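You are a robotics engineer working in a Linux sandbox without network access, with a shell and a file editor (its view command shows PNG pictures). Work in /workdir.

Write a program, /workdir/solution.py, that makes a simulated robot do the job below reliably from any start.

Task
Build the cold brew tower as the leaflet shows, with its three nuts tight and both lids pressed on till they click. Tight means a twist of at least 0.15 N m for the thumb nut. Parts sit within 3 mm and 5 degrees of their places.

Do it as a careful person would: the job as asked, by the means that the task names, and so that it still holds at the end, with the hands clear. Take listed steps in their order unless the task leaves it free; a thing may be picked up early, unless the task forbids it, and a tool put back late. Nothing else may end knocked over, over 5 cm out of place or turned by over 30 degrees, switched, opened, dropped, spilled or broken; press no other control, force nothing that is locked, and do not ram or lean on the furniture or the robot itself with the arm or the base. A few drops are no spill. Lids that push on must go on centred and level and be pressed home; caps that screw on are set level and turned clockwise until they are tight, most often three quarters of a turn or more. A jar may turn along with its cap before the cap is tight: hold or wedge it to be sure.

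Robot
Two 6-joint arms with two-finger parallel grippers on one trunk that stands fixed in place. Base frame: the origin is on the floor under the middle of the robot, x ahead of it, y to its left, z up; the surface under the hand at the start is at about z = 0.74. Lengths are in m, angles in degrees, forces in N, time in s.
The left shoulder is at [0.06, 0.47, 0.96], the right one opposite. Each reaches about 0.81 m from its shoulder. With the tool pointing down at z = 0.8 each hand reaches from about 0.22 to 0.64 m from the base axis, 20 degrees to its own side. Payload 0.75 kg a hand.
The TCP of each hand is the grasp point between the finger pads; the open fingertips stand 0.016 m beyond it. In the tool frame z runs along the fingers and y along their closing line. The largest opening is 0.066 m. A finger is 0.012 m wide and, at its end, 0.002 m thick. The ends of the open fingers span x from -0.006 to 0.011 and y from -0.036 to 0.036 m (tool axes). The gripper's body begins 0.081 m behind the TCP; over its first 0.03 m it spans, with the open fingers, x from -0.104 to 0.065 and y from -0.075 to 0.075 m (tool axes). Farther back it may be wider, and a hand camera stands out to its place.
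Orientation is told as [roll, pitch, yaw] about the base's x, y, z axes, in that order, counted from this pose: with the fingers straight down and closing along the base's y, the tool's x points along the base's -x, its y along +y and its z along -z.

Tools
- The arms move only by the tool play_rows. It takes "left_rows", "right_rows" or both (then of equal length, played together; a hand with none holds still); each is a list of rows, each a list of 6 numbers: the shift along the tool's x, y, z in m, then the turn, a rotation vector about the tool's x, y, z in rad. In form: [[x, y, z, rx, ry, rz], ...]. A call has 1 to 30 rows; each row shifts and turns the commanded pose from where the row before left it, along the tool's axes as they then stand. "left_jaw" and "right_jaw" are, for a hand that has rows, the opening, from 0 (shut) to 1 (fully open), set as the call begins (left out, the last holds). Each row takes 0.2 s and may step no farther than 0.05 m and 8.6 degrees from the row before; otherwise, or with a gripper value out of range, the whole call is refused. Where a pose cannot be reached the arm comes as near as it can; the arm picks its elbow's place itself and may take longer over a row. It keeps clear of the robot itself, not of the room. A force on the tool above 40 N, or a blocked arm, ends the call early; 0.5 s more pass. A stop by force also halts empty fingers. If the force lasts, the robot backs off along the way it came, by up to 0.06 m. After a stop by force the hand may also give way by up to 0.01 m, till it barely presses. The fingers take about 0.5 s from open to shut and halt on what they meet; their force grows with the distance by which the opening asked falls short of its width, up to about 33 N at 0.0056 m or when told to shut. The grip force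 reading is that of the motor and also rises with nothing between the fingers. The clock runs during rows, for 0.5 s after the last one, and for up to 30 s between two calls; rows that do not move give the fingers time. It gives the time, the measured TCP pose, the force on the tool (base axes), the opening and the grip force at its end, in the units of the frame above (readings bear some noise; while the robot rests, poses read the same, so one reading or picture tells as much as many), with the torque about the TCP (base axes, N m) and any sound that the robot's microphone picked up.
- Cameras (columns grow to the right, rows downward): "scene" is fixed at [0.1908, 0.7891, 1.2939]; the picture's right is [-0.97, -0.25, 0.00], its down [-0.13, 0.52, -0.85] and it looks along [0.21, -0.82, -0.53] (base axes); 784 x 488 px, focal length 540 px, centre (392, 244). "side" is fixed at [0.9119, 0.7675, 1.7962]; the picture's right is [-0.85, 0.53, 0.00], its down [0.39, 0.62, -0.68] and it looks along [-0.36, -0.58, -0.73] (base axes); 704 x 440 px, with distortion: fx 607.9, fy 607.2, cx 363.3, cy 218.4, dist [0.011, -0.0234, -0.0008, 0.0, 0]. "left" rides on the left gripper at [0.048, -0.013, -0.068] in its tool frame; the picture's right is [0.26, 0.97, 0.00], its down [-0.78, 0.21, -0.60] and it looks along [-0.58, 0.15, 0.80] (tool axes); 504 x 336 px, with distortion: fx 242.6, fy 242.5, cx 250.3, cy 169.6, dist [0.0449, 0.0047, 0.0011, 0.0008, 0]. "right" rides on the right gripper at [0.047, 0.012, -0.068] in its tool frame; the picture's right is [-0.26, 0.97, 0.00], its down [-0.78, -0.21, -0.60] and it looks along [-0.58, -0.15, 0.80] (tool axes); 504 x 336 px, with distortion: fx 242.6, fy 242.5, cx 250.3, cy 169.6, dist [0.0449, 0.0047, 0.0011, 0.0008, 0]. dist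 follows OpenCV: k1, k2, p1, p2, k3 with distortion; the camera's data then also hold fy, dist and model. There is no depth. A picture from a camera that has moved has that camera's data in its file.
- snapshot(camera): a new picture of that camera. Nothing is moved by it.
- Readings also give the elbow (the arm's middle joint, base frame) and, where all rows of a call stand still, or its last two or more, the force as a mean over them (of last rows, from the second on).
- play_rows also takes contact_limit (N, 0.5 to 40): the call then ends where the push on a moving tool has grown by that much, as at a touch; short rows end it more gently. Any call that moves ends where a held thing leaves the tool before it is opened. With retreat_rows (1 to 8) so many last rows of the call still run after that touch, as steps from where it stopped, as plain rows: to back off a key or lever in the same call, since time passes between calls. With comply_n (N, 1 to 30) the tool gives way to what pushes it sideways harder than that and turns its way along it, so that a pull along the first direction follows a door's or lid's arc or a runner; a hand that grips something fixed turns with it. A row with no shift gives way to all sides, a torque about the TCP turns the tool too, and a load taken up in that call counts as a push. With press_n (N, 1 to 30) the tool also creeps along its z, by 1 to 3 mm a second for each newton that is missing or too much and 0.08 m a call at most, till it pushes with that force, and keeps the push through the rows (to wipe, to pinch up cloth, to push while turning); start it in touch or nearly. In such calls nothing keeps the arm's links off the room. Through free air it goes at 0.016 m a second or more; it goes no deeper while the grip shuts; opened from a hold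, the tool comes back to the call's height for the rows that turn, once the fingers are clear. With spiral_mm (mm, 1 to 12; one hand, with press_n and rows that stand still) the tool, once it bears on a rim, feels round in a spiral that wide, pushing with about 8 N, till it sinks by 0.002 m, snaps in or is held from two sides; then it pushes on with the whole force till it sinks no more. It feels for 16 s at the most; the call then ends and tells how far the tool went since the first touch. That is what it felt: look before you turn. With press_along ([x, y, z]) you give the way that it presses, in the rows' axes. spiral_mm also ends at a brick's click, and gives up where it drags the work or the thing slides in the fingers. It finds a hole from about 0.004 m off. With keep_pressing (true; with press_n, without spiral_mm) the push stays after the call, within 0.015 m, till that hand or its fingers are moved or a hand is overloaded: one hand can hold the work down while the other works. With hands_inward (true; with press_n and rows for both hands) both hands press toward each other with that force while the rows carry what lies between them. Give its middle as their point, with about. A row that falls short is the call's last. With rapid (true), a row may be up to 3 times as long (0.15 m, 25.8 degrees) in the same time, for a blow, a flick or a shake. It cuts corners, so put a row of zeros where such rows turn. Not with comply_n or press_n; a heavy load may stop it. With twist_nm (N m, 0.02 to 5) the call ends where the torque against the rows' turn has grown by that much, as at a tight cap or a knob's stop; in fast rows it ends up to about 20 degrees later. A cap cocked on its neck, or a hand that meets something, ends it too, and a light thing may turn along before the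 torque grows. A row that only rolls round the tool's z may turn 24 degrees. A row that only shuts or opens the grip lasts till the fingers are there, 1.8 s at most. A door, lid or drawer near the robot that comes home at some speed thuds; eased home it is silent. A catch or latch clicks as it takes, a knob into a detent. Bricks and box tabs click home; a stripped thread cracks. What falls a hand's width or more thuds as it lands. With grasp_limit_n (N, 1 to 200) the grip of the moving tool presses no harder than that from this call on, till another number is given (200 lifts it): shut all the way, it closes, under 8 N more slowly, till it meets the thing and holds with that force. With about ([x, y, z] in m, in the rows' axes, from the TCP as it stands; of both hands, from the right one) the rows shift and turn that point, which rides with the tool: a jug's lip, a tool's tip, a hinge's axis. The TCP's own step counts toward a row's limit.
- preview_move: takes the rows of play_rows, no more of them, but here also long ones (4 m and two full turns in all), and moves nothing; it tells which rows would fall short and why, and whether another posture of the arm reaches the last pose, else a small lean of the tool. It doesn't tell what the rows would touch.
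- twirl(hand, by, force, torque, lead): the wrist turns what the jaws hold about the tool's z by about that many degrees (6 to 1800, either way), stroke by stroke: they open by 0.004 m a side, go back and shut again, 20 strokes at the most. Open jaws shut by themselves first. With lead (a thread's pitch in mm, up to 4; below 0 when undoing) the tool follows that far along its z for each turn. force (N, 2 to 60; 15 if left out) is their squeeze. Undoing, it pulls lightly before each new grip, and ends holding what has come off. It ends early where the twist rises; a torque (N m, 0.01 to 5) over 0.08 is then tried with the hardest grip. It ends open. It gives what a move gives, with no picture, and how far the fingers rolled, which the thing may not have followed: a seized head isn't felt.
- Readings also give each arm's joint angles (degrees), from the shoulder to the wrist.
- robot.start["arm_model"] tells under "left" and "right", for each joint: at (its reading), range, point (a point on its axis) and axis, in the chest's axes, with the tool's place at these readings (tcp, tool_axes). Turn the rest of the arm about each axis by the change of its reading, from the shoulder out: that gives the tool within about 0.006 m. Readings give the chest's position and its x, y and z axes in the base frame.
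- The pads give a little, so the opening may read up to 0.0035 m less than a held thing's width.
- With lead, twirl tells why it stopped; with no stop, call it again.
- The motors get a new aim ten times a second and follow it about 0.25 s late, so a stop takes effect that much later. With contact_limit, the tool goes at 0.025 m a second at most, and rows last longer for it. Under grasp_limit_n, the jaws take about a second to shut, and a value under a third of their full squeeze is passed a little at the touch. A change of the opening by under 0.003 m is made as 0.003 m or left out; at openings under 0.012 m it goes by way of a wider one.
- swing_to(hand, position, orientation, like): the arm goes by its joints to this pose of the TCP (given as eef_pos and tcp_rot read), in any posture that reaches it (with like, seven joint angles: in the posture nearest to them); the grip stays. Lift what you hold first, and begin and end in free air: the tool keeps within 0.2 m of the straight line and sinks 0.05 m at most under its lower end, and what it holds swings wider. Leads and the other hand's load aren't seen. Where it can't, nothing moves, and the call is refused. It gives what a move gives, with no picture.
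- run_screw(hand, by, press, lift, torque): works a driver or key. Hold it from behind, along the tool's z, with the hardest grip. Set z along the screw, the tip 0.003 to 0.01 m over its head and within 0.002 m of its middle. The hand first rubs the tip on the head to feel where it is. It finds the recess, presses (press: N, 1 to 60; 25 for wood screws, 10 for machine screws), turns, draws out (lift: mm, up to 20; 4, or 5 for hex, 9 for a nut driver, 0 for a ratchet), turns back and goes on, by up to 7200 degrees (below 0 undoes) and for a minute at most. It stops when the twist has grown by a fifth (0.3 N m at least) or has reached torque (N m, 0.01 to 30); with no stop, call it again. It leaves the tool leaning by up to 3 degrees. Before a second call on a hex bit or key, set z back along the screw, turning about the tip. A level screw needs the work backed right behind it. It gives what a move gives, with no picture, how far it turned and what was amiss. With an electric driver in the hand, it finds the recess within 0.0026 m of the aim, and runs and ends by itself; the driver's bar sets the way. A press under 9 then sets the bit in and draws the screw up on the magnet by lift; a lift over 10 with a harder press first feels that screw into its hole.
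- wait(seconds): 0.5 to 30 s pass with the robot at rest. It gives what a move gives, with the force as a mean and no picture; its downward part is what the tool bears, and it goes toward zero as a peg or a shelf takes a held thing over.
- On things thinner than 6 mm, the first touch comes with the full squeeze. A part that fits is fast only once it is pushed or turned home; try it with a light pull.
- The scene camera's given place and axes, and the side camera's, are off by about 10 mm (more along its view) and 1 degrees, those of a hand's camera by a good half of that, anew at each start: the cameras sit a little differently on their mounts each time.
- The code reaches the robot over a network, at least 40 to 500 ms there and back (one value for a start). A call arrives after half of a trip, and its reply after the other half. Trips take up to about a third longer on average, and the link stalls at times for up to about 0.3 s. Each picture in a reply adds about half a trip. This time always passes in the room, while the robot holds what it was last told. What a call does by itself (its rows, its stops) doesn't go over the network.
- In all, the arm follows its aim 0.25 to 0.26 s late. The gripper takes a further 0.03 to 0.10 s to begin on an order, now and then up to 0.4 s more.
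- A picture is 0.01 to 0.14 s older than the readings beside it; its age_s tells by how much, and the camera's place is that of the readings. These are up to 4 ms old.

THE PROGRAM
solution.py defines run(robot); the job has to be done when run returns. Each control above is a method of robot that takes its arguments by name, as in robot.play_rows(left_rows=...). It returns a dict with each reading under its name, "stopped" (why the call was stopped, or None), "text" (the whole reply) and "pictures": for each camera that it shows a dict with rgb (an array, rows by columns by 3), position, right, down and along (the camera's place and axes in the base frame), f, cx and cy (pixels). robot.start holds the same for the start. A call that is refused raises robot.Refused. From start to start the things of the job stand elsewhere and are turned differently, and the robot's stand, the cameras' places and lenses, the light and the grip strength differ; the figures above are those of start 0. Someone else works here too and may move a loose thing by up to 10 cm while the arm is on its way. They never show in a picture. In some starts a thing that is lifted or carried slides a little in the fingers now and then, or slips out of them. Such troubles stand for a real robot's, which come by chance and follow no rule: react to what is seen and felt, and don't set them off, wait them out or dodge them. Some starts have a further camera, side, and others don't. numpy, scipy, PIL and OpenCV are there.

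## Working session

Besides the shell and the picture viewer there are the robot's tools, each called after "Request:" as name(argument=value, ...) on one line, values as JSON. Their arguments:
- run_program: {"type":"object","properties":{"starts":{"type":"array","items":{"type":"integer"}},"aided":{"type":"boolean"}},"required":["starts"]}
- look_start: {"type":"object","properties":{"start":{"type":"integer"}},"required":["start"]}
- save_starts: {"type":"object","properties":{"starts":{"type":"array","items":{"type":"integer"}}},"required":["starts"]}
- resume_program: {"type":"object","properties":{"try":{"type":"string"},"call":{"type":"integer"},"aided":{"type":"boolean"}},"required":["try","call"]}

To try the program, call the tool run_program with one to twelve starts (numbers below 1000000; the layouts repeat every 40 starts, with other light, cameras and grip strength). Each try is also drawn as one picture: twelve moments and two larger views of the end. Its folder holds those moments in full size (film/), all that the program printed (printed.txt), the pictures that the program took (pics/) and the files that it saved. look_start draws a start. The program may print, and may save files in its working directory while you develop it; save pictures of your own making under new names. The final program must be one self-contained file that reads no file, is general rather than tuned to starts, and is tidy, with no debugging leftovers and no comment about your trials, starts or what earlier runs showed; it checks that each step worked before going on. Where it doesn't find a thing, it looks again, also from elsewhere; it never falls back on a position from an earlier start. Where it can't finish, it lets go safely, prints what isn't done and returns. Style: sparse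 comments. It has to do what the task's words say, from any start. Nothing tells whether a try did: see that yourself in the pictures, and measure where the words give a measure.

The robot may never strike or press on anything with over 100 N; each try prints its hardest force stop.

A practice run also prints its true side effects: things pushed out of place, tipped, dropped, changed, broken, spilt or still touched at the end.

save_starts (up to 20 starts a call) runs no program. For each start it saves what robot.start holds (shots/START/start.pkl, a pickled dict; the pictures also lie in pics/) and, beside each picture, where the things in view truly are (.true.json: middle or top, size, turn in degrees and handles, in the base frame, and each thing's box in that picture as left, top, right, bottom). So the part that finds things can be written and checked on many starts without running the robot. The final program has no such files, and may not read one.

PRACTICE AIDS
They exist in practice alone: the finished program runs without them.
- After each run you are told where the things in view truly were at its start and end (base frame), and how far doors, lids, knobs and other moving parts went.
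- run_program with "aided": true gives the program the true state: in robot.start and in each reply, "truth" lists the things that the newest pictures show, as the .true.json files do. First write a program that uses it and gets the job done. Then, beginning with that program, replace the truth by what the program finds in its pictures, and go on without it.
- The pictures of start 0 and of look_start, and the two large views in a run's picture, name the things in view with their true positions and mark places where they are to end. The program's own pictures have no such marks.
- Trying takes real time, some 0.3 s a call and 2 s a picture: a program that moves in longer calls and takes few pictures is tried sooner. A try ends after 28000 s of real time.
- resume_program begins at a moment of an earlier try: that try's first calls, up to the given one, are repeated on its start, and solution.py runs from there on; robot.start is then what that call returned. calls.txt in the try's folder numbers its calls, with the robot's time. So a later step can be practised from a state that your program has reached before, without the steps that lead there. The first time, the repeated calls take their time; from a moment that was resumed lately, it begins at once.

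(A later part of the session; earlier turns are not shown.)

```bash
cd /workdir; cat src/a_kin.py src/b_space.py src/c_arm.py
```

```text
"""Builds the cold brew tower with two arms, guided by the hand cameras."""
import collections
import functools
import itertools

import cv2
import numpy as np
from scipy import ndimage, sparse
from scipy.spatial import ConvexHull, cKDTree
from scipy.spatial.transform import Rotation

MM = 0.001
DEG = np.pi / 180
UP = np.array([0.0, 0.0, 1.0])
TABLE, TRAY = 0.74, 0.745


class Trouble(Exception):
    pass


class Halted(Trouble):
    pass


# ---------------------------------------------------------------- kinematics

SHOULDER = {"left": np.array([0.06, 0.47, 0.96]), "right": np.array([0.06, -0.47, 0.96])}
SENSE = {"left": np.array([-1, 1, 1, -1, 1, -1.0]), "right": np.ones(6)}
UPPER_ARM, FOREARM, HAND = np.array([0.05955, 0.0, 0.3]), 0.3, 0.19974
LOWEST = np.radians([-110, -60, 22, -160, -80, -162])
HIGHEST = np.radians([110, 66, 160, 160, 119, 162])
DOWN = np.diag([-1.0, 1.0, -1.0])


def norm(v):
    return np.linalg.norm(v, axis=-1)


def unit(v):
    return v / norm(v)[..., None]


def turn(axis, angle):
    c, s = np.cos(angle), np.sin(angle)
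    i, j = (axis + 1) % 3, (axis + 2) % 3
    m = np.zeros(np.shape(angle) + (3, 3))
    m[..., axis, axis] = 1
    m[..., i, i], m[..., j, j], m[..., j, i], m[..., i, j] = c, c, s, -s
    return m


def from_rotvec(v):
    return Rotation.from_rotvec(v).as_matrix()


def to_rotvec(m):
    return Rotation.from_matrix(m).as_rotvec()


def frame(rotation=None, position=(0, 0, 0)):
    rotation = np.eye(3) if rotation is None else rotation
    t = np.zeros(np.broadcast_shapes(rotation.shape[:-2], np.shape(position)[:-1]) + (4, 4))
    t[..., :3, :3], t[..., :3, 3], t[..., 3, 3] = rotation, position, 1
    return t


def inverse(t):
    return np.linalg.inv(t)


def carry(t, points):
    return np.asarray(points) @ np.swapaxes(t[..., :3, :3], -1, -2) + (
        t[..., None, :3, 3] if t.ndim > 2 else t[:3, 3])


def shifted(t, shift):
    return frame(t[..., :3, :3], t[..., :3, 3] + shift)


def heading(angle):
    return np.array([np.cos(angle), np.sin(angle), 0.0])


def bearing(v):
    return np.arctan2(v[1], v[0])


def wrap(angle, period=2 * np.pi):
    return (angle + period / 2) % period - period / 2


def aim(azimuth, tilt, roll=0.0):
    """Tool axes with the fingers leaning by tilt from straight down towards azimuth."""
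    return turn(2, azimuth) @ turn(1, -tilt) @ DOWN @ turn(2, roll)


def links(hand, q):
    """The tool's pose, a point on each joint's axis, and the axes."""
    q = np.asarray(q)
    waist = turn(2, q[..., 0])
    upper = waist @ turn(1, q[..., 1])
    fore = upper @ turn(1, q[..., 2])
    rolled = fore @ turn(2, q[..., 3])
    tool = rolled @ turn(1, q[..., 4]) @ turn(2, q[..., 5])
    elbow = SHOULDER[hand] + upper @ UPPER_ARM
    wrist = elbow + FOREARM * fore[..., 2]
    shoulder = SHOULDER[hand] + 0 * elbow
    points = np.stack([shoulder, shoulder, elbow, wrist, wrist, wrist], -2)
    axes = np.stack([waist[..., 2], waist[..., 1], waist[..., 1], fore[..., 2], rolled[..., 1], tool[..., 2]], -2)
    return frame(tool, wrist + HAND * tool[..., 2]), points, axes


def forward(hand, q):
    return links(hand, q)[0]


def jacobian(hand, q, point=None):
    pose, points, axes = links(hand, q)
    point = pose[:3, 3] if point is None else point
    return np.hstack([np.cross(axes, point - points), axes]).T


def joints(hand, pose, like=None):
    """Elbow-up joint angles for a pose, the wrist as near to like as it gets; None out of reach."""
    r = pose[:3, :3]
    w = pose[:3, 3] - HAND * r[:, 2] - SHOULDER[hand]
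    d, upper = norm(w), norm(UPPER_ARM)
    if not 0.1 < d < upper + FOREARM:
        return None
    slope = np.arctan2(np.hypot(w[0], w[1]), w[2])
    q0 = bearing(w)
    q1 = slope - np.arccos((upper**2 + d * d - FOREARM**2) / (2 * upper * d)) - np.arctan2(UPPER_ARM[0], UPPER_ARM[2])
    q2 = slope + np.arccos((FOREARM**2 + d * d - upper**2) / (2 * FOREARM * d)) - q1
    m = (turn(2, q0) @ turn(1, q1 + q2)).T @ r
    near = 0.0 if like is None else like[3]
    q3 = near + wrap(np.arctan2(m[1, 2], m[0, 2]) - near, np.pi)
    m = turn(2, q3).T @ m
    q4 = np.arctan2(m[0, 2], m[2, 2])
    m = turn(1, q4).T @ m
    q5 = np.arctan2(m[1, 0], m[0, 0])
    return np.array([q0, q1, q2, q3, q4, q5 if like is None else like[5] + wrap(q5 - like[5])])


def gravity_torque(hand, q):
    pose, points, axes = links(hand, q)
    elbow, wrist, along = points[..., 2, :], points[..., 3, :], pose[..., :3, 2]
    masses = [(0.8, (SHOULDER[hand] + elbow) / 2, 2), (0.7, 0.39 * elbow + 0.61 * wrist, 3),
              (0.75, wrist + 0.084 * along, 5)]
    return sum(-9.81 * mass * np.cross(axes, centre[..., None, :] - points)[..., 2] * (np.arange(6) < count)
               for mass, centre, count in masses)


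def blend(start, end, count):
    """Poses evenly spaced from start (left out) to end."""
    t = np.arange(1, count + 1)[:, None] / count
    spin = to_rotvec(end[:3, :3] @ start[:3, :3].T)
    return frame(from_rotvec(t * spin) @ start[:3, :3], start[:3, 3] + t * (end[:3, 3] - start[:3, 3]))


def twisted(pose, twist):
    """A pose shifted and turned in its own axes."""
    return pose @ frame(from_rotvec(twist[3:]), twist[:3])


def apart(a, b):
    """Distance and angle between two poses."""
    return norm(a[..., :3, 3] - b[..., :3, 3]), norm(to_rotvec(a[..., :3, :3] @ np.swapaxes(b[..., :3, :3], -1, -2)))


def trace(hand, poses, like=None):
    """Joint angles through a row of poses; None if one is out of reach."""
    path = []
    for pose in poses:
        like = joints(hand, pose, like)
        if like is None:
            return None
        path.append(like)


def leeway(path):
    """The least angle between a path and the ends of the joints' travel."""
    return min((path - LOWEST).min(), (HIGHEST - path).min())


# ---------------------------------------------------------------- clearance

# Cross-sections (z, x from, x to, y from, y to) in mm, in the axes of the right tool.
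FINGER = [(16, -2, 8.5, 0, 2), (0, -8, 13, 0, 10), (-20, -17, 20, 1, 19), (-40, -25, 27, 2, 25),
          (-55, -30, 29, 3, 28), (-81, -21, 20, 3, 28)]
PALM = [[(-79, -26, 24, -75, 75), (-100, -30, 27, -75, 75), (-109, -30, 20, -75, 75)],
        [(-106, -40, 14, -20, 20), (-145, -43, 24, -27, 27), (-228, -30, 30, -32, 32)],
        [(-68, 55, 59, 4, 24), (-79, 44, 66, 4, 24), (-91, 48, 54, 4, 24)],
        [(-79, 20, 50, 8, 20), (-88, 20, 50, 8, 20)],
        [(-98, -110, -104, -23, 23), (-116, -121, -56, -23, 23), (-123, -123, -56, -23, 23), (-139, -92, -78, -23, 23)],
        [(-113, -70, -38, -16, 16), (-134, -70, -38, -16, 16)]]
FULLY_OPEN = 0.066
LINK_RADIUS = 0.04


def pieces(hand, width):
    half = width / MM / 2
    fingers = [[(z, x0, x1, side * (half + y0), side * (half + y1)) for z, x0, x1, y0, y1 in FINGER] for side in (1, -1)]
    mirror = np.array([1, 1, 1, 1, 1] if hand == "right" else [1, 1, 1, -1, -1])
    return [np.array(piece) * mirror * MM for piece in fingers + PALM]


def spaced(a, b, step):
    return np.linspace(a, b, int(np.ceil(np.max(np.abs(np.subtract(b, a))) / step)) + 1)


def skin(sections, step):
    points = []
    levels = np.vstack([spaced(a, b, step)[1:] for a, b in zip(sections, sections[1:])])
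    for i, (z, x0, x1, y0, y1) in enumerate([sections[0], *levels]):
        x, y = np.meshgrid(spaced(x0, x1, step), spaced(y0, y1, step))
        outside = np.ones(x.shape, bool)
        outside[1:-1, 1:-1] = i in (0, len(levels))
        points.append(np.column_stack([x[outside], y[outside], np.full(outside.sum(), z)]))
    return np.vstack(points)


@functools.lru_cache(None)
def hand_points(hand, width_mm, fine):
    steps = [0.005, 0.005, 0.009, 0.014, 0.008, 0.01, 0.009, 0.01] if fine else [0.02] * 8
    return np.vstack([skin(piece, step) for piece, step in zip(pieces(hand, width_mm * MM), steps)])


@functools.lru_cache(None)
def hand_planes(hand, width_mm):
    return [ConvexHull(skin(piece, 1.0)).equations for piece in pieces(hand, width_mm * MM)]


def gap_to_rings(points, rings):
    """Distance from points to upright rings, each (x, y, inner radius, outer radius, low, high)."""
    if not len(rings):
        return np.ones(points.shape[:-1])
    x, y, z = np.moveaxis(points.astype(np.float32), -1, 0)[..., None]
    cx, cy, inner, outer, low, high = np.asarray(rings, np.float32).T
    r = np.sqrt((x - cx) ** 2 + (y - cy) ** 2)
    return np.maximum(np.maximum(r - outer, inner - r), np.maximum(z - high, low - z)).min(-1)


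def gap_to_segment(points, a, b):
    t = np.clip((points - a) @ (b - a) / ((b - a) @ (b - a)), 0, 1)
    return norm(points - a - t[..., None] * (b - a))


class Space:
    """What one arm has to keep clear of, as things stand now."""

    def __init__(self, arm, rings, leaflet, width=None, load=True, other=True):
        self.hand, self.leaflet = arm.hand, leaflet
        self.rings = np.array([[*SHOULDER[h][:2], 0, 0.085, 0, 0.99] for h in SHOULDER] + list(rings))
        self.points = {fine: arm.points(fine, width, load) for fine in (True, False)}
        poses = np.array([arm.partner.pose, *arm.partner.ahead])
        self.other = other and cKDTree(carry(poses, arm.partner.points(True)).reshape(-1, 3))
        self.other_links = links(arm.partner.hand, arm.partner.q)[1][[0, 2, 3]]

    def gap(self, points):
        x, y, z = np.moveaxis(points, -1, 0)
        centre, normal = self.leaflet
        behind = np.maximum((centre - points) @ normal, np.maximum(z - 1.01, np.abs(y - centre[1]) - 0.24))
        gap = np.minimum(np.minimum(z - TABLE + 0.006, behind), np.maximum(x - 0.19, z - 0.84))
        near = norm(self.rings[:, :2] - points.reshape(-1, 3)[:, :2].mean(0)) < self.rings[:, 3] + 0.33
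        gap = np.minimum(gap, gap_to_rings(points, self.rings[near]))
        for a, b in zip(self.other_links, self.other_links[1:]):
            gap = np.minimum(gap, gap_to_segment(points, a, b) - LINK_RADIUS)
        if self.other:
            gap = np.minimum(gap, self.other.query(points, distance_upper_bound=0.08)[0])
        return gap

    def clearance(self, q, fine=True):
        tool, (shoulder, _, elbow, wrist, _, _), _ = links(self.hand, q)
        points = carry(tool, self.points[fine])
        forearm = self.gap(np.linspace(elbow, wrist, 10)).min() - LINK_RADIUS
        own = gap_to_segment(points, shoulder, elbow).min() - LINK_RADIUS
        return min(self.gap(points).min(), forearm, own)

    def free(self, a, b, margin):
        """Whether the joints can go straight from a to b."""
        lever = np.array([0.75, 0.75, 0.55, 0.2, 0.22, 0.12]) @ np.abs(b - a)
        t = 0.0
        while t < 1:
            q = a + t * (b - a)
            gap = self.clearance(q, False) - 0.012
            if gap < margin:
                gap = self.clearance(q)
            if gap < margin:
                return False
            t += max(min(gap, 0.06) - margin / 2, 0.008) / max(lever, 1e-6)
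        return True

    def route(self, start, goal, patience=600):
        """Corners of a free path for the joints, both ends included."""
        ends = min(self.clearance(start), self.clearance(goal))
        margin = min(0.022, 0.8 * ends) if ends > 0 else ends - MM
        if self.free(start, goal, margin):
            return [start, goal]
        trees = [[[start]], [[goal]]]
        for tree, height in itertools.product(trees, (0.04, 0.1, 0.18, 0.27)):
            root = tree[0][0]
            for back in (0.0, 0.4, 1.0):
                pose = forward(self.hand, root)
                q = joints(self.hand, shifted(pose, height * (UP - back * heading(root[0]))), root)
                if q is not None and leeway(q) > 0 and self.free(root, q, margin):
                    tree.append([root, q])
                    break
        pairs = sorted(itertools.product(*trees), key=lambda pair: len(pair[0]) + len(pair[1]))
        for out, back in pairs[1:]:
            if self.free(out[-1], back[-1], margin):
                return out + back[::-1]
        return self.wander(trees, margin, patience)

    def wander(self, trees, margin, patience):
        rng = np.random.default_rng(0)
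        for step in range(patience):
            mine, theirs = trees[step % 2], trees[1 - step % 2]
            wish = rng.uniform(LOWEST, HIGHEST) * [0.7, 0.7, 0.9, 0.6, 1, 0.7]
            branch = min(mine, key=lambda b: norm(b[-1] - wish))
            q = branch[-1] + (wish - branch[-1]) * min(1, rng.uniform(0.15, 1) / norm(wish - branch[-1]))
            if leeway(q) < 0 or not self.free(branch[-1], q, margin):
                continue
            mine.append(branch + [q])
            meeting = min(theirs, key=lambda b: norm(b[-1] - q))
            if self.free(q, meeting[-1], margin):
                path = (mine[-1] + meeting[::-1])[::-1 if step % 2 else 1]
                short = path[:1]
                while len(path) > 1:
                    path = path[next(i for i in range(len(path) - 1, 0, -1)
                                     if i == 1 or self.free(path[0], path[i], margin)):]
                    short.append(path[0])
                return short
        raise Trouble(f"no free way for the {self.hand} arm")


# ---------------------------------------------------------------- arms

SINGULAR = 7 * DEG
STIFFNESS = np.array([3.3, 3.3, 3.0, 1.95, 1.95, 1.0]) / DEG


def from_reading(position, angles):
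    return frame(Rotation.from_euler("xyz", angles, degrees=True).as_matrix() @ DOWN, position)


def lag(hand, q):
    """How far gravity carries each joint past its order, and how far friction holds it back."""
    load = gravity_torque(hand, q)
    sag = load * [0, 0.143, 0.15, 1.3, 0.5, 0] + [0, 0.25, 0, 0, 0, 0]
    band = np.abs(load) * [0, 0.0925, 0, 0, 0, 0] + [0.24, 0.05, 0.48, 0.1, 0.15, 0.5]
    return sag * DEG, band * DEG


class Arm:
    """One arm, moved in terms of its true joint angles."""

    def __init__(self, robot, hand):
        self.robot, self.hand = robot, hand
        self.partner = self.load = self.grip = self.aimed = self.way_out = None
        self.offset, self.push, self.bias = np.zeros((3, 6))
        self.fingers, self.white = np.zeros(3), np.ones(3)
        self.in_step, self.ahead = False, []
        self.heard = ""
        self.read(robot.start)
        self.lens = robot.start["pictures"][hand]
        self.mount = self.nominal_mount = inverse(self.pose) @ camera_pose(self.lens)

    @property
    def q(self):
        return self.reading + self.offset

    @property
    def pose(self):
        return forward(self.hand, self.q)

    def points(self, fine, width=None, load=True):
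        points = hand_points(self.hand, round((self.width if width is None else width) / MM), fine) + self.fingers
        return np.vstack([points, carry(self.load.seat, self.load.shape.skin)]) if load and self.load else points

    def read(self, reply):
        q = np.radians(np.delete(reply[self.hand + "_joint angles"], 2)) * SENSE[self.hand]
        told, model = from_reading(reply[self.hand + "_eef_pos"], reply[self.hand + "_tcp_rot"]), forward(self.hand, q)
        miss = np.r_[told[:3, 3] - model[:3, 3], to_rotvec(told[:3, :3] @ model[:3, :3].T)]
        weight = np.repeat([10.0, 1.0], 3)
        j = jacobian(self.hand, q) * weight[:, None]
        self.reading = q + np.linalg.solve(j.T @ j + np.eye(6), j.T @ (miss * weight))
        self.width = reply[self.hand + "_grip_width"]
        self.force, self.torque = (np.array(reply[f"{self.hand}_wrist_{kind}"]) for kind in ("force", "torque"))

    def take(self, reply, both=False):
        self.read(reply)
        self.partner.read(reply)
        self.heard += str(reply.get("heard") or "")
        amiss = reply["stopped"] or next((key for key in reply if "out of reach" in key), None)
        for arm in (self, self.partner)[:1 + both] if amiss else ():
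            arm.aimed = forward(arm.hand, arm.reading - lag(arm.hand, arm.q)[0])
            arm.in_step, arm.push = False, np.zeros(6)
        for arm in (self, self.partner):
            if arm.load and (arm.width < max(arm.grip.width - 7 * MM, 0.7 * MM) or arm is self and "left the tool" in str(amiss)):
                say('DROPPED', arm.load.name, arm.load.place * 1000, arm.width, amiss)  #D
                amiss = f"the {arm.load.name} has slipped from the fingers"
                arm.load.astray = True
                arm.unload(frame(None, [*arm.load.place[:2], TABLE]))
        if amiss:
            raise Halted(str(amiss))

    def unload(self, pose):
        self.load.holder, self.load.seat, self.load = None, pose, None

    def orders(self, path):
        """Orders that bring the joints along a path in spite of sag and friction."""
        sag, band = lag(self.hand, path)
        at, orders = self.q, []
        for q, down, drag in zip(path, sag, band):
            moving = np.abs(q - at) > 0.045 * DEG
            self.push = np.where(moving, np.sign(q - at) * drag, self.push)
            at = np.where(moving, q, at)
            orders.append(at - self.offset - down + self.push + self.bias)
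        return np.array(orders)

    def swing(self, q):
        order = self.orders(np.array([q]))[0]
        pose = forward(self.hand, order)
        angles = Rotation.from_matrix(pose[:3, :3] @ DOWN.T).as_euler("xyz", degrees=True)
        like = np.insert(np.degrees(order) * SENSE[self.hand], 2, 0)
        reply = self.robot.swing_to(hand=self.hand, position=pose[:3, 3].tolist(), orientation=angles.tolist(),
                                    like=like.tolist())
        self.aimed, self.in_step = pose, True
        self.take(reply)

    def rows(self, orders):
        """Orders as rows, which the robot takes to four decimals."""
        rows = []
        for goal in forward(self.hand, orders):
            distance, angle = apart(self.aimed, goal)
            for pose in blend(self.aimed, goal, 1 + int(max(distance / 0.048, angle / (8.4 * DEG)))):
                step = inverse(self.aimed) @ pose
                rows.append(np.r_[step[:3, 3], to_rotvec(step[:3, :3])].round(4))
                self.aimed = twisted(self.aimed, rows[-1])
        return np.array(rows)

    def send(self, orders, partners=None, rest=2, **options):
        """Plays orders, perhaps with the other arm's, and then rests for some rows."""
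        rows = {arm.hand + "_rows": arm.rows(own) for arm, own in ((self, orders), (self.partner, partners)) if own is not None}
        count = max(map(len, rows.values())) + rest
        for part in np.array_split(np.arange(count), 1 + (count - 1) // 30):
            chunks = {key: np.pad(own, ((0, count), (0, 0)))[part].tolist() for key, own in rows.items()}
            self.take(self.robot.play_rows(**chunks, **options), len(rows) > 1)

    def follow(self, path, speed=0.18, **options):
        """Goes through a dense path of joint angles, easing in and out."""
        path = np.vstack([self.q, path])
        poses = forward(self.hand, path)
        distance, angle = apart(poses[:-1], poses[1:])
        effort = np.maximum(np.maximum(distance, 0.27 * angle), 0.2 * np.abs(np.diff(path, axis=0)).max(1))
        rows = np.r_[0, np.cumsum(effort / (0.2 * speed) + 1e-9)]
        count = int(rows[-1] + (2.5 if speed > 0.05 else 1))
        pace = np.minimum(np.minimum(np.arange(count) + 1, count - np.arange(count)), 3 if speed > 0.05 else 1)
        marks = np.cumsum(pace) / pace.sum() * rows[-1]
        self.send(self.orders(np.column_stack([np.interp(marks, rows, angles) for angles in path.T])), **options)

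    def go(self, goal, speed=0.18):
        """Straight in the joints; the stretch where the wrist is straight is left to swing_to."""
        self.bias = np.zeros(6)
        if not self.in_step:
            self.swing(self.q)
        start = self.q
        if start[4] * goal[4] < 0 or min(abs(start[4]), abs(goal[4])) < SINGULAR:
            line = np.linspace(start, goal, 100)
            inside = np.flatnonzero(np.abs(line[:, 4]) < SINGULAR)
            if inside[0] > 10:
                self.follow(line[:inside[0]], speed)
            if inside[-1] > 85:
                return self.swing(goal)
            self.swing(line[inside[-1]])
        self.follow(np.linspace(self.q, goal, 30), speed)

    def line(self, goal, speed=0.08):
        """The tool goes straight to a pose."""
        distance, angle = apart(self.pose, goal)
        path = trace(self.hand, blend(self.pose, goal, 1 + int(max(distance / 0.005, angle / (2 * DEG)))), self.q)
        if path is None or leeway(path) < -2 * DEG:
            raise Trouble(f"out of the {self.hand} arm's reach")
        self.follow(path, speed)

    def settle(self, goal, within=0.6 * MM, tries=6, point=(0, 0, 0)):
        """Small moves till a point that rides with the tool is where the goal has it; tells whether it got there."""
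        q = joints(self.hand, goal, self.q)
        if q is None:
            raise Trouble(f"out of the {self.hand} arm's reach")
        for attempt in range(tries + 1):
            miss = norm((carry(self.pose, point) - carry(goal, point)) * [1, 1, 0.4])
            if miss < within or attempt == tries:
                return miss < 2 * within
            self.push = np.zeros(6)
            self.send(self.orders(np.array([q])), rest=1)
            self.bias = np.clip(self.bias + 0.3 * (q - self.q), -0.4 * DEG, 0.4 * DEG)

    def bear(self, pose, point, force):
        """Gives each joint the lead with which a point of the tool, held up at this pose, pushes straight down."""
        q = joints(self.hand, pose, self.q)
        lead = jacobian(self.hand, q, carry(pose, point))[:3].T @ (-force * UP) / STIFFNESS
        self.send(np.array([q - self.offset - lag(self.hand, q)[0] + lead]))

    def jaws(self, width, force=200.0):
        jaw = float(np.clip(width / FULLY_OPEN, 0, 1))
        self.take(self.robot.play_rows(**{self.hand + "_rows": [[0.0] * 6], self.hand + "_jaw": jaw},
                                       grasp_limit_n=force))

    def look(self):
        picture = self.robot.snapshot(camera=self.hand)["pictures"][self.hand]
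        reading = joints(self.hand, camera_pose(picture) @ inverse(self.nominal_mount), self.reading)
        if reading is not None and np.abs(reading - self.reading).max() < 4 * DEG:
            self.reading = reading
        return View(self, picture)

    def glimpse(self, q):
        """The view that the camera would have at these joint angles."""
        view = View(self, self.lens)
        view.readings[self.hand] = q - self.offset
        view.locate()
        return view
```

```bash
cd /workdir; cat src/i_grips.py src/j_hands.py src/e_parts.py
```

```text
# ---------------------------------------------------------------- choosing grips

PAD = np.array([3.5, 0, 10]) * MM
Grip = collections.namedtuple("Grip", "aside height width opening force tilts")
Way = collections.namedtuple("Way", "mark tool path")


def grips(aside, height, width, opening, force, tilts):
    """Ways to hold a part: where the pads' middle lies from its axis and above its foot, and the jaws' widths, in mm."""
    return [Grip(side * MM, height * MM, width * MM, opening * MM, force, np.radians(tilts)) for side in {aside, -aside}]


GRIPS = {"coaster": grips(0, 12, 58.4, 66, 12, range(30, 56, 5)),
         "beaker": grips(23.5, 56, 3, 16, 15, range(50, 61, 5)) + grips(0, 52, 50, 64, 12, range(70, 81, 5)),
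         "brown lid": grips(15.5, 18, 21, 29, 20, range(9, 14)) + grips(0, 15, 51.8, 66, 15, (20, 35, 50)),
         "cup": grips(0, 57, 46, 60, 12, range(60, 81, 5)) + grips(21.5, 60, 3, 16, 15, range(50, 61, 5)),
         "filter": grips(0, 57, 12.6, 30, 15, range(20, 71, 10)),
         "sleeve": grips(0, 84, 18, 36, 20, range(35, 76, 10)),
         "shelf": grips(42, 4, 52, 66, 200, range(20, 61, 10)) + grips(42, 8.5, 52, 66, 200, range(20, 61, 10)),
         "nut": grips(0, 11, 25, 42, 15, range(0, 51, 10)),
         "tank": grips(0, 60, 58, 66, 12, range(20, 66, 10)),
         "pale lid": grips(0, 15, 59.8, 66, 20, range(15, 56, 10)),
         "needle": grips(0, 86, 16, 34, 15, range(20, 71, 10))}


def seat_in(arm, grip, tilt, pad=PAD):
    """The pose in the tool of a part that is held upright."""
    axes = aim(0.0, tilt)
    return inverse(frame(axes, [0, grip.aside, grip.height] - axes @ (pad + arm.fingers)))


def lowest(arm, tool, opening):
    return carry(tool, arm.points(True, opening, False))[:, 2].min()


def comfort(path):
    """About 1 for a path that stays well off the joints' ends, the stretched elbow and the straight wrist."""
    bent = np.abs(path[:, 4]).min() * (np.ptp(np.sign(path[:, 4])) == 0)
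    return min(leeway(path) / (10 * DEG), (bent - 8 * DEG) / (12 * DEG))


def way_down(space, tool, rise):
    """The tool's way straight down to a pose; its mark is above 0 where it will do and about 1 where it is good."""
    path = trace(space.hand, shifted(tool, spaced(rise, 0, 0.06)[:, None] * UP))
    if path is None or comfort(path) < 0:
        return Way(-9.0, tool, None)
    ease = min(comfort(path), 1.5)
    room = min(space.clearance(q) for q in path[::-1][:3]) / (9 * MM)
    return Way(min(ease, room, 1) * (1 + 0.1 * (ease + min(room, 2) - np.abs(path[:, 3]).max() / 2)), tool, path)


def best_way(space, pose, seat, rise, threefold=False):
    """The best way down to a part that is to sit so in the tool, over the turns that leave the part the same."""
    def best(turns):
        ways = [way_down(space, tool, rise) for tool in pose @ frame(turn(2, np.radians(turns))) @ inverse(seat)]
        return max(zip(ways, turns), key=lambda pair: pair[0].mark)

    way, angle = best(range(0, 360, 120 if threefold else 6))
    return way if threefold or not -0.3 < way.mark < 1 else best(range(angle - 4, angle + 5))[0]


def aligned(tool, load, target):
    """The pose near the tool's in which it holds its load at the target."""
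    spin = bearing((inverse(target) @ tool @ load.seat)[:, 0])
    return target @ frame(turn(2, spin - wrap(spin, 120 * DEG) * (load.name == "shelf"))) @ inverse(load.seat)


def in_hand(thing):
    """The twists by which a held thing may differ from what is known."""
    back = inverse(thing.seat)
    shifts, turns = back[:3, :3] * [1.5 * MM, MM, 1.5 * MM], back[:3, :3] * [1.2 * DEG, 3 * DEG, 1.2 * DEG]
    return np.block([[shifts, np.cross(carry(back, PAD), turns.T).T], [np.zeros((3, 3)), turns]])


# ---------------------------------------------------------------- handling parts

STANDING = np.array([2.5 * MM, 2.5 * MM, 1.5 * MM, 0, 0, 3 * DEG])
LEANING = np.array([0, 0, 0, 2 * DEG, 2 * DEG, 0])


def surface(thing):
    return thing.outside[::1 + len(thing.shape.skin) // 30]


def lean(pose):
    return np.arccos(np.clip(pose[2, 2], -1, 1))


def at_rest(thing):
    return STANDING + LEANING * (thing.name == "needle" or lean(thing.pose) > DEG)


class Hands(Bench):
    """Looking closely, taking parts up and setting them down."""

    def viewpoints(self, arm, probes, count, slants, distances, through=()):
        """One or two postures from which the places of some points are best measured."""
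        centre, space, pool = probes.mean(0), self.space(arm), []
        things = [thing for thing in self.things if thing not in through and not thing.astray]
        for azimuth, slant, distance in itertools.product(range(0, 360, 15), slants, distances):
            q = joints(arm.hand, sighting(arm, centre, azimuth * DEG, slant * DEG, distance, low=self.rng.uniform(12, 21) * DEG))
            if q is not None and comfort(q[None]) > 0.3 and space.clearance(q, False) > 0.022:
                view = arm.glimpse(q)
                ray = unit(centre - view.eye)
                pool.append((q, in_sight(view, probes, things).mean() ** 2 * (np.eye(3) - np.outer(ray, ray)) / distance**2))
        if not pool:
            return []
        postures, gains = map(np.array, zip(*pool))
        picks = np.array(list(itertools.combinations_with_replacement(range(len(pool)), count)))
        doubt = np.trace(np.linalg.inv(gains[picks].sum(1) + np.eye(3)), axis1=1, axis2=2)
        effort = np.abs(postures[picks] - arm.q).max(2).mean(1) + np.ptp(postures[picks], axis=1).max(1)

        @functools.cache
        def reachable(index):
            try:
                return bool(space.route(arm.q, postures[index], 0))
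            except Trouble:
                return False

        order = np.argsort(doubt * (1 + 0.1 * effort) * self.rng.uniform(1, 1.1, len(picks)))
        return next((list(postures[pick]) for pick in picks[order] if all(map(reachable, pick))), [])

    def views_from(self, arm, postures):
        views = []
        for q in sorted(postures, key=lambda q: np.abs(q - arm.q).max()):
            if np.abs(q - arm.q).max() > 1.5 * DEG:
                self.travel(arm, q)
            views.append(arm.look())
        return views

    def watch(self, arm, thing, count, slants):
        if arm.width < 0.06:
            arm.jaws(FULLY_OPEN)
        distances = 0.11 + thing.shape.height / 2 + thing.shape.radius + np.array([0.02, 0.06, 0.12, 0.2])
        return self.views_from(arm, self.viewpoints(arm, surface(thing), count, slants, distances, [thing]))

    def nearest_arm(self, place):
        return min(self.arms, key=lambda arm: norm(place - SHOULDER[arm.hand]))

    def in_tower(self, place):
        return norm(place[:2] - self.built[0].place[:2]) < 0.09

    def inspect(self, thing):
        """Close views of a loose part, which is searched for if it has moved."""
        for _ in range(3):
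            if thing.astray:
                self.search(thing)
            arm = self.nearest_arm(thing.place)
            self.park(arm.partner)
            steep = not (thing.shape.glass or self.in_tower(thing.place))
            if not self.in_tower(thing.place):
                self.unseen = [(*thing.place[:2], 0, 0.1, 0, thing.top - 0.015)]
            views = self.watch(arm, thing, 2, (25, 40, 55) if steep else (45, 60, 70))
            self.unseen, was = [], thing.seat
            score = likeness(thing, views, self.things, at_rest(thing))
            say('inspect', thing.name, round(score, 2), (thing.place - was[:3, 3]) * 1000, thing.place * 1000); keep('inspect', views, [thing], self)  #D
            if score > 0.6:
                return views
            thing.seat, thing.astray = was, True
        raise Trouble(f"the {thing.name} can't be made out")

    def rise_over(self, place):
        """How far a part has to be lifted from a place to be clear of what is round it."""
        if not self.in_tower(place):
            return 0.07
        return max(part.top for part in self.built) + 0.014 - place[2]

    def plan(self, arm, thing, target):
        """The grip with which an arm best takes a part and brings it to a target: mark, grip and way down to the part."""
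        best, shelf = (0.0, None, None), thing.name == "shelf"
        bottom = thing.outside[:, 2].min()
        floor = bottom - 0.01 * (bottom > self.built[0].place[2] + 0.011)
        for grip in GRIPS[thing.name]:
            here = self.space(arm, [thing], width=self.opening(thing, grip), other=False)
            there = self.space(arm, [thing], width=min(grip.opening, grip.width + 7 * MM), other=False)
            for tilt, spin in itertools.product(grip.tilts, range(0, 120, 6 if shelf else 120)):
                seat = seat_in(arm, grip, tilt) @ frame(turn(2, spin * DEG))
                put = best_way(there, target, seat, self.rise_over(target[:3, 3]), shelf)
                worth = put.mark * (1 - 0.3 * (shelf and grip.height > 5 * MM))
                if worth > best[0]:
                    take = best_way(here, thing.pose, seat, self.rise_over(thing.place), shelf)
                    mark = min(worth, 0.8 * take.mark + 0.2 * worth, 1.25 * take.mark)
                    if mark > best[0] and lowest(arm, take.tool, grip.opening) > floor:
                        best = mark, grip, take
        return best

    def opening(self, thing, grip):
        return min(grip.opening, grip.width + 9 * MM) if self.in_tower(thing.place) else grip.opening

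    def take(self, arm, thing, grip, way, views):
        """Grips a part, after a last look from just above it, and lifts it."""
        seat, opening, lift = inverse(way.tool) @ thing.pose, self.opening(thing, grip), self.rise_over(thing.place)
        rise = thing.top - carry(way.tool, PAD)[2] + 0.02
        self.park(arm.partner)
        arm.jaws(opening)
        self.travel(arm, way.path[0])
        arm.line(shifted(way.tool, rise * UP))
        view, was = arm.look(), thing.seat
        share, count = fit(thing, [view], self.things, at_rest(thing))
        thing.seat = was
        score = likeness(thing, [view, *views], self.things, 0.5 * at_rest(thing))
        say('last look', round(share, 2), count, round(score, 2), (thing.place - was[:3, 3]) * 1000); keep('last', [view], [thing], self)  #D
        if share < (0.2 if thing.shape.glass else 0.35) or score < 0.5:
            thing.seat = was
            raise Trouble(f"the {thing.name} has moved")
        goal = thing.pose @ inverse(seat)
        arm.settle(shifted(goal, (rise - 0.009) * UP), 0.8 * MM, 3, PAD)
        arm.line(goal, 0.04)
        arm.settle(goal, 1.0 * MM, 2, PAD)
        arm.jaws(0, grip.force)
        say('grip', round(arm.width * 1000, 1), (carry(arm.pose, PAD) - carry(goal, PAD)) * 1000)  #D
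        if not -4.5 * MM < arm.width - grip.width < 3.5 * MM or arm.width < 0.7 * MM:
            arm.jaws(opening)
            raise Trouble(f"the {thing.name} wasn't caught")
        thing.seat = inverse(arm.pose) @ thing.pose
        thing.seat[1, 3] = (thing.seat[1, 3] + seat[1, 3]) / 2
        thing.holder, arm.load, arm.grip = arm, thing, grip
        arm.line(shifted(arm.pose, lift * UP), 0.06)
        self.regard(arm, [arm.look()])

    def regard(self, arm, views):
        """Measures how a part sits in the hand; tells whether it could."""
        load, was, fits = arm.load, arm.load.seat, []
        enough = 0.36 if load.shape.glass else 0.6
        for scale in (1, 2.5, 5):
            load.seat = was
            share, count = fit(load, views, self.things, scale * in_hand(load))
            fits.append((share - 0.02 * scale, load.seat))
            if share > enough:
                break
        share, load.seat = max(fits, key=lambda pair: pair[0])
        d = inverse(was) @ load.seat; say('in hand', len(fits), round(share, 2), count, 'pad', (carry(inverse(d), carry(inverse(was), PAD)) - carry(inverse(was), PAD)) * -1000, 'foot', d[:3, 3] * 1000, np.degrees(to_rotvec(load.seat[:3, :3] @ was[:3, :3].T)), round(arm.width * 1000, 1)); keep('hand', views, [load], self)  #D
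        if share < 0.6 * enough:
            load.seat = was
        return share >= 0.6 * enough

    def way_in(self, arm, target, tool=None):
        """The way down that brings the load to a target: the best one, or the one near a pose of the tool."""
        load, rise = arm.load, self.rise_over(target[:3, 3])
        space = self.space(arm, width=min(arm.grip.opening, arm.width + 7 * MM), load=False, other=False)
        if tool is None:
            return best_way(space, target, load.seat, rise, load.name == "shelf")
        return way_down(space, aligned(tool, load, target), rise)

    def let_go(self, arm, back=()):
        """Opens the fingers a little and draws them straight up and off the part."""
        load, pose = arm.load, arm.load.pose
        arm.unload(pose)
        arm.jaws(min(arm.grip.opening, arm.width + 9 * MM))
        if len(back):
            arm.follow(back)
        arm.line(shifted(arm.pose, 0.012 * UP), 0.04)
        clear = max(load.top, load.place[2] + self.rise_over(load.place) - 0.014) + 0.028
        arm.line(shifted(arm.pose, max(clear - arm.pose[2, 3], 0.01) * UP))
        arm.ahead = []

    def places_for(self, thing):
        """Free places where a part may be set down, some way apart, the nearest first."""
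        spots, places = self.free_spots(thing.shape.radius + 0.02, [thing]), []
        for spot in spots[np.argsort(norm(spots - thing.place))]:
            if all(norm(spot - place) > 0.03 for place in places):
                places.append(spot)
        return places[:16]

    def set_down(self, arm, places):
        load = arm.load
        turns = range(0, 120, 10 if load.name == "shelf" else 120)
        for least, place in itertools.product((0.6, 0.2), places):
            way = max((self.way_in(arm, frame(turn(2, angle * DEG), place)) for angle in turns), key=lambda way: way.mark)
            if way.mark > least:
                target = way.tool @ load.seat
                self.travel(arm, way.path[0])
                self.regard(arm, [arm.look()])
                arm.line(shifted(aligned(way.tool, load, target), 0.008 * UP))
                arm.line(shifted(aligned(way.tool, load, target), -1.5 * MM * UP), 0.025)
                self.let_go(arm)
                load.seat = frame(target[:3, :3], [*load.place[:2], place[2]])
                say('set down', load.name, load.place * 1000)  #D
                return
        raise Trouble(f"no place to set the {load.name} down")

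    def best_plan(self, thing, target):
        return max(((*self.plan(arm, thing, target), arm) for arm in self.arms), key=lambda plan: plan[0])

    def relay(self, thing, target, views):
        """Moves a part to a place from where it can be brought to its target."""
        was, options = thing.seat, []
        for place in self.places_for(thing):
            thing.seat = frame(turn(2, bearing(was[:, 0])), place)
            onward, middle, thing.seat = self.best_plan(thing, target)[0], thing.seat, was
            if onward > 0.25:
                mark, *plan = self.best_plan(thing, middle)
                options.append((min(mark, onward), place, plan))
                if sum(option[0] > 0.4 for option in options) > 1:
                    break
        mark, place, plan = max(options, key=lambda option: option[0], default=(0, None, None))
        say('relay', thing.name, mark, place)  #D
        if mark < 0.25:
            raise Trouble(f"no grip for the {thing.name}")
        grip, way, arm = plan
        self.take(arm, thing, grip, way, views)
        self.set_down(arm, [place, *self.places_for(thing)])

    def loose(self, name):
        return [thing for thing in self.things if thing.name == name and thing not in self.built]

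    def fetch(self, name, target):
        """Takes a loose part up so that it can be brought to a target; gives the arm that holds it."""
        for _ in range(3):
            if not self.loose(name):
                self.take_stock(target[:3, 3], 2.0, 18)
            loose = self.loose(name)
            for thing in sorted(loose, key=lambda thing: norm(thing.place - target[:3, 3]) - thing.astray):
                views = self.inspect(thing)
                mark, grip, way, arm = self.best_plan(thing, target)
                say('plan', name, arm.hand, round(mark, 2), grip and (round(grip.aside, 4), round(np.degrees(np.arccos(-way.tool[2, 2]))), np.degrees(way.path[-1]).round()))  #D
                if mark > 0.25:
                    self.take(arm, thing, grip, way, views)
                    return arm
            if loose:
                self.relay(thing, target, views)
        raise Trouble(f"no {name} can be had")

    def back_out(self, arm):
        """Leaves a place that was entered from the side."""
        if arm.way_out is not None:
            arm.line(arm.pose @ frame(None, arm.way_out), 0.05)
            arm.way_out = None

    def get_clear(self, arm):
        """Draws an arm out of a tight place, and up as far as it must or can."""
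        arm.ahead, arm.bias = [], np.zeros(6)
        self.back_out(arm)
        pose, path = arm.pose, [arm.q]
        low = arm.load.place if arm.load else pose[:3, 3] - 0.016 * UP
        for height in np.arange(0.005, self.rise_over(low) if self.in_tower(low) else 0.86 - pose[2, 3], 0.005):
            q = joints(arm.hand, shifted(pose, height * UP), path[-1])
            if q is None or leeway(q) < min(leeway(path[0]), 0) - DEG:
                break
            path.append(q)
        if len(path) > 1:
            arm.follow(path[1:], 0.05)


# ---------------------------------------------------------------- parts

class Shape:
    """Upright rings (x, y, inner radius, outer radius, low, high), and the edges by which they are seen.

    rims are circles (x, y, radius, height), walls are cylinders (x, y, radius, low, high) seen by their outline."""

    def __init__(self, rings, rims, walls, opaque):
        self.rings, self.rims = np.reshape(rings, (-1, 6)), np.reshape(rims, (-1, 4))
        self.walls, self.opaque = np.reshape(walls, (-1, 5)), np.reshape(opaque, (-1, 6))
        self.radius, self.height = self.rings[:, 3].max(), self.rings[:, 5].max()
        self.glass = not len(self.opaque)

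    def __add__(self, other):
        return Shape(*(np.vstack(pair) for pair in zip(self.lists(), other.lists())))

    def lists(self):
        return self.rings, self.rims, self.walls, self.opaque

    def at(self, place):
        x, y, z = place
        return Shape(*(rows + by for rows, by in zip(self.lists(), (
            [x, y, 0, 0, z, z], [x, y, 0, z], [x, y, 0, z, z], [x, y, 0, 0, z, z]))))

    def skin(self):
        return np.array([[x, y, z] + r * heading(a) for x, y, _, r, low, high in self.rings if r > 0
                         for z in spaced(low, high, 0.012) for a in spaced(0, 2 * np.pi, min(1.6, 0.011 / r))[1:]])


def turned(rings, rims, glass=False):
    """A round shape, from rings (inner, outer, low, high) and rims (radius, height) in mm."""
    rings, rims = (np.pad(np.array(rows) * MM, ((0, 0), (2, 0))) for rows in (rings, rims))
    walls = rings[rings[:, 5] - rings[:, 4] > 5 * MM][:, [0, 1, 3, 4, 5]]
    return Shape(rings, rims, walls, [] if glass else rings)


POSTS = np.array([0.055 * heading(k * 120 * DEG) for k in range(3)])
ROD = turned([(0, 3, 20, 235)], [(2.3, 235)])
PLATE = turned([(0, 75, 4, 16), (30.3, 75, 16, 20)], [(75, 4.3), (75, 20), (30.3, 20), (30.3, 16.5)])
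BOARD = turned([(16.7, 68, 0, 8)], [(67.9, 0.2), (67.9, 8), (16.7, 0.3), (16.9, 7.5)])
SHAPES = {
    "base": sum(map(ROD.at, POSTS), PLATE),
    "shelf": sum(map(turned([(0, 0, 0, 0)], [(3.8, 8)]).at, POSTS), BOARD),
    "sleeve": turned([(3.5, 9, 0, 95)], [(8.9, 0.5), (8.8, 95), (4.7, 95)]),
    "nut": turned([(0, 9, 0, 5), (0, 12.5, 5, 14.5), (0, 10.3, 14.5, 18)], [(12.2, 5.5), (12.4, 14.5), (10.3, 18)]),
    "coaster": turned([(0, 29, 0, 9.5), (26, 29, 9.5, 13)], [(28.9, 0.5), (28.9, 13), (26, 13), (25.8, 9.7)]),
    "beaker": turned([(0, 25, 0, 3), (23, 25, 3, 60)], [(24.2, 60), (25.1, 40.5), (25.1, 30.3), (25.1, 20), (23.5, 3.5)], True),
    "brown lid": turned([(7.8, 23.2, 0, 10), (7.8, 25.9, 10, 16)], [(23.2, 2.6), (25.9, 10), (25.8, 16), (7.8, 16)]),
    "cup": turned([(0, 15.4, 0, 21), (21, 23, 21, 64)], [(22.4, 64), (22.9, 56), (22.9, 50.2), (22.5, 21.5), (15, 1)], True),
    "filter": turned([(0, 18.5, 0, 4), (0, 2.1, 4, 50), (0, 6.3, 50, 62)], [(18.5, 4.2), (6.3, 49.8), (6.3, 61.3)]),
    "tank": turned([(0, 15.5, 0, 16), (27, 29.1, 16, 72)], [(28, 72), (29, 58), (29, 54), (29, 50), (29, 46), (28, 16.5)], True),
    "pale lid": turned([(3.2, 27.2, 0, 10), (3.2, 29.9, 10, 16)], [(27.2, 2.6), (29.9, 10), (29.8, 16), (3.2, 16)]),
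    "needle": turned([(0, 2.5, 0, 76), (0, 8, 76, 89)], [(8.1, 76), (8, 89)])}


class Thing:
    """A part; its seat is its pose in the room, or in the tool that holds it."""

    def __init__(self, name, seat, shape=None):
        self.name, self.seat, self.shape = name, seat, shape or SHAPES[name]
        self.holder, self.astray = None, False

    @property
    def pose(self):
        return self.holder.pose @ self.seat if self.holder else self.seat

    @property
    def place(self):
        return self.pose[:3, 3]

    @property
    def outside(self):
        return carry(self.pose, self.shape.skin)

    @property
    def top(self):
        return self.outside[:, 2].max()

    def seen_in(self, view):
        return view.tools[self.holder.hand] @ self.seat if self.holder else self.seat

    def rings(self):
        """Upright rings that cover it, even where it leans."""
        if self.astray:
            return np.array([[*self.place[:2], 0, 0.1 + self.shape.radius, 0, TRAY + self.shape.height]])
        x, y, inner, outer, low, high = self.shape.rings.T
        ends = [carry(self.pose, np.column_stack([x, y, z])) for z in (low, high)]
        lean = norm(self.pose[:2, 2])
        sway, rise = lean * (high - low) / 2, lean * outer
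        return np.column_stack([(ends[0] + ends[1])[:, :2] / 2, np.where(inner > 0, inner - sway, -1), outer + sway,
                                np.minimum(*ends)[:, 2] - rise, np.maximum(*ends)[:, 2] + rise])[outer > 0]
```

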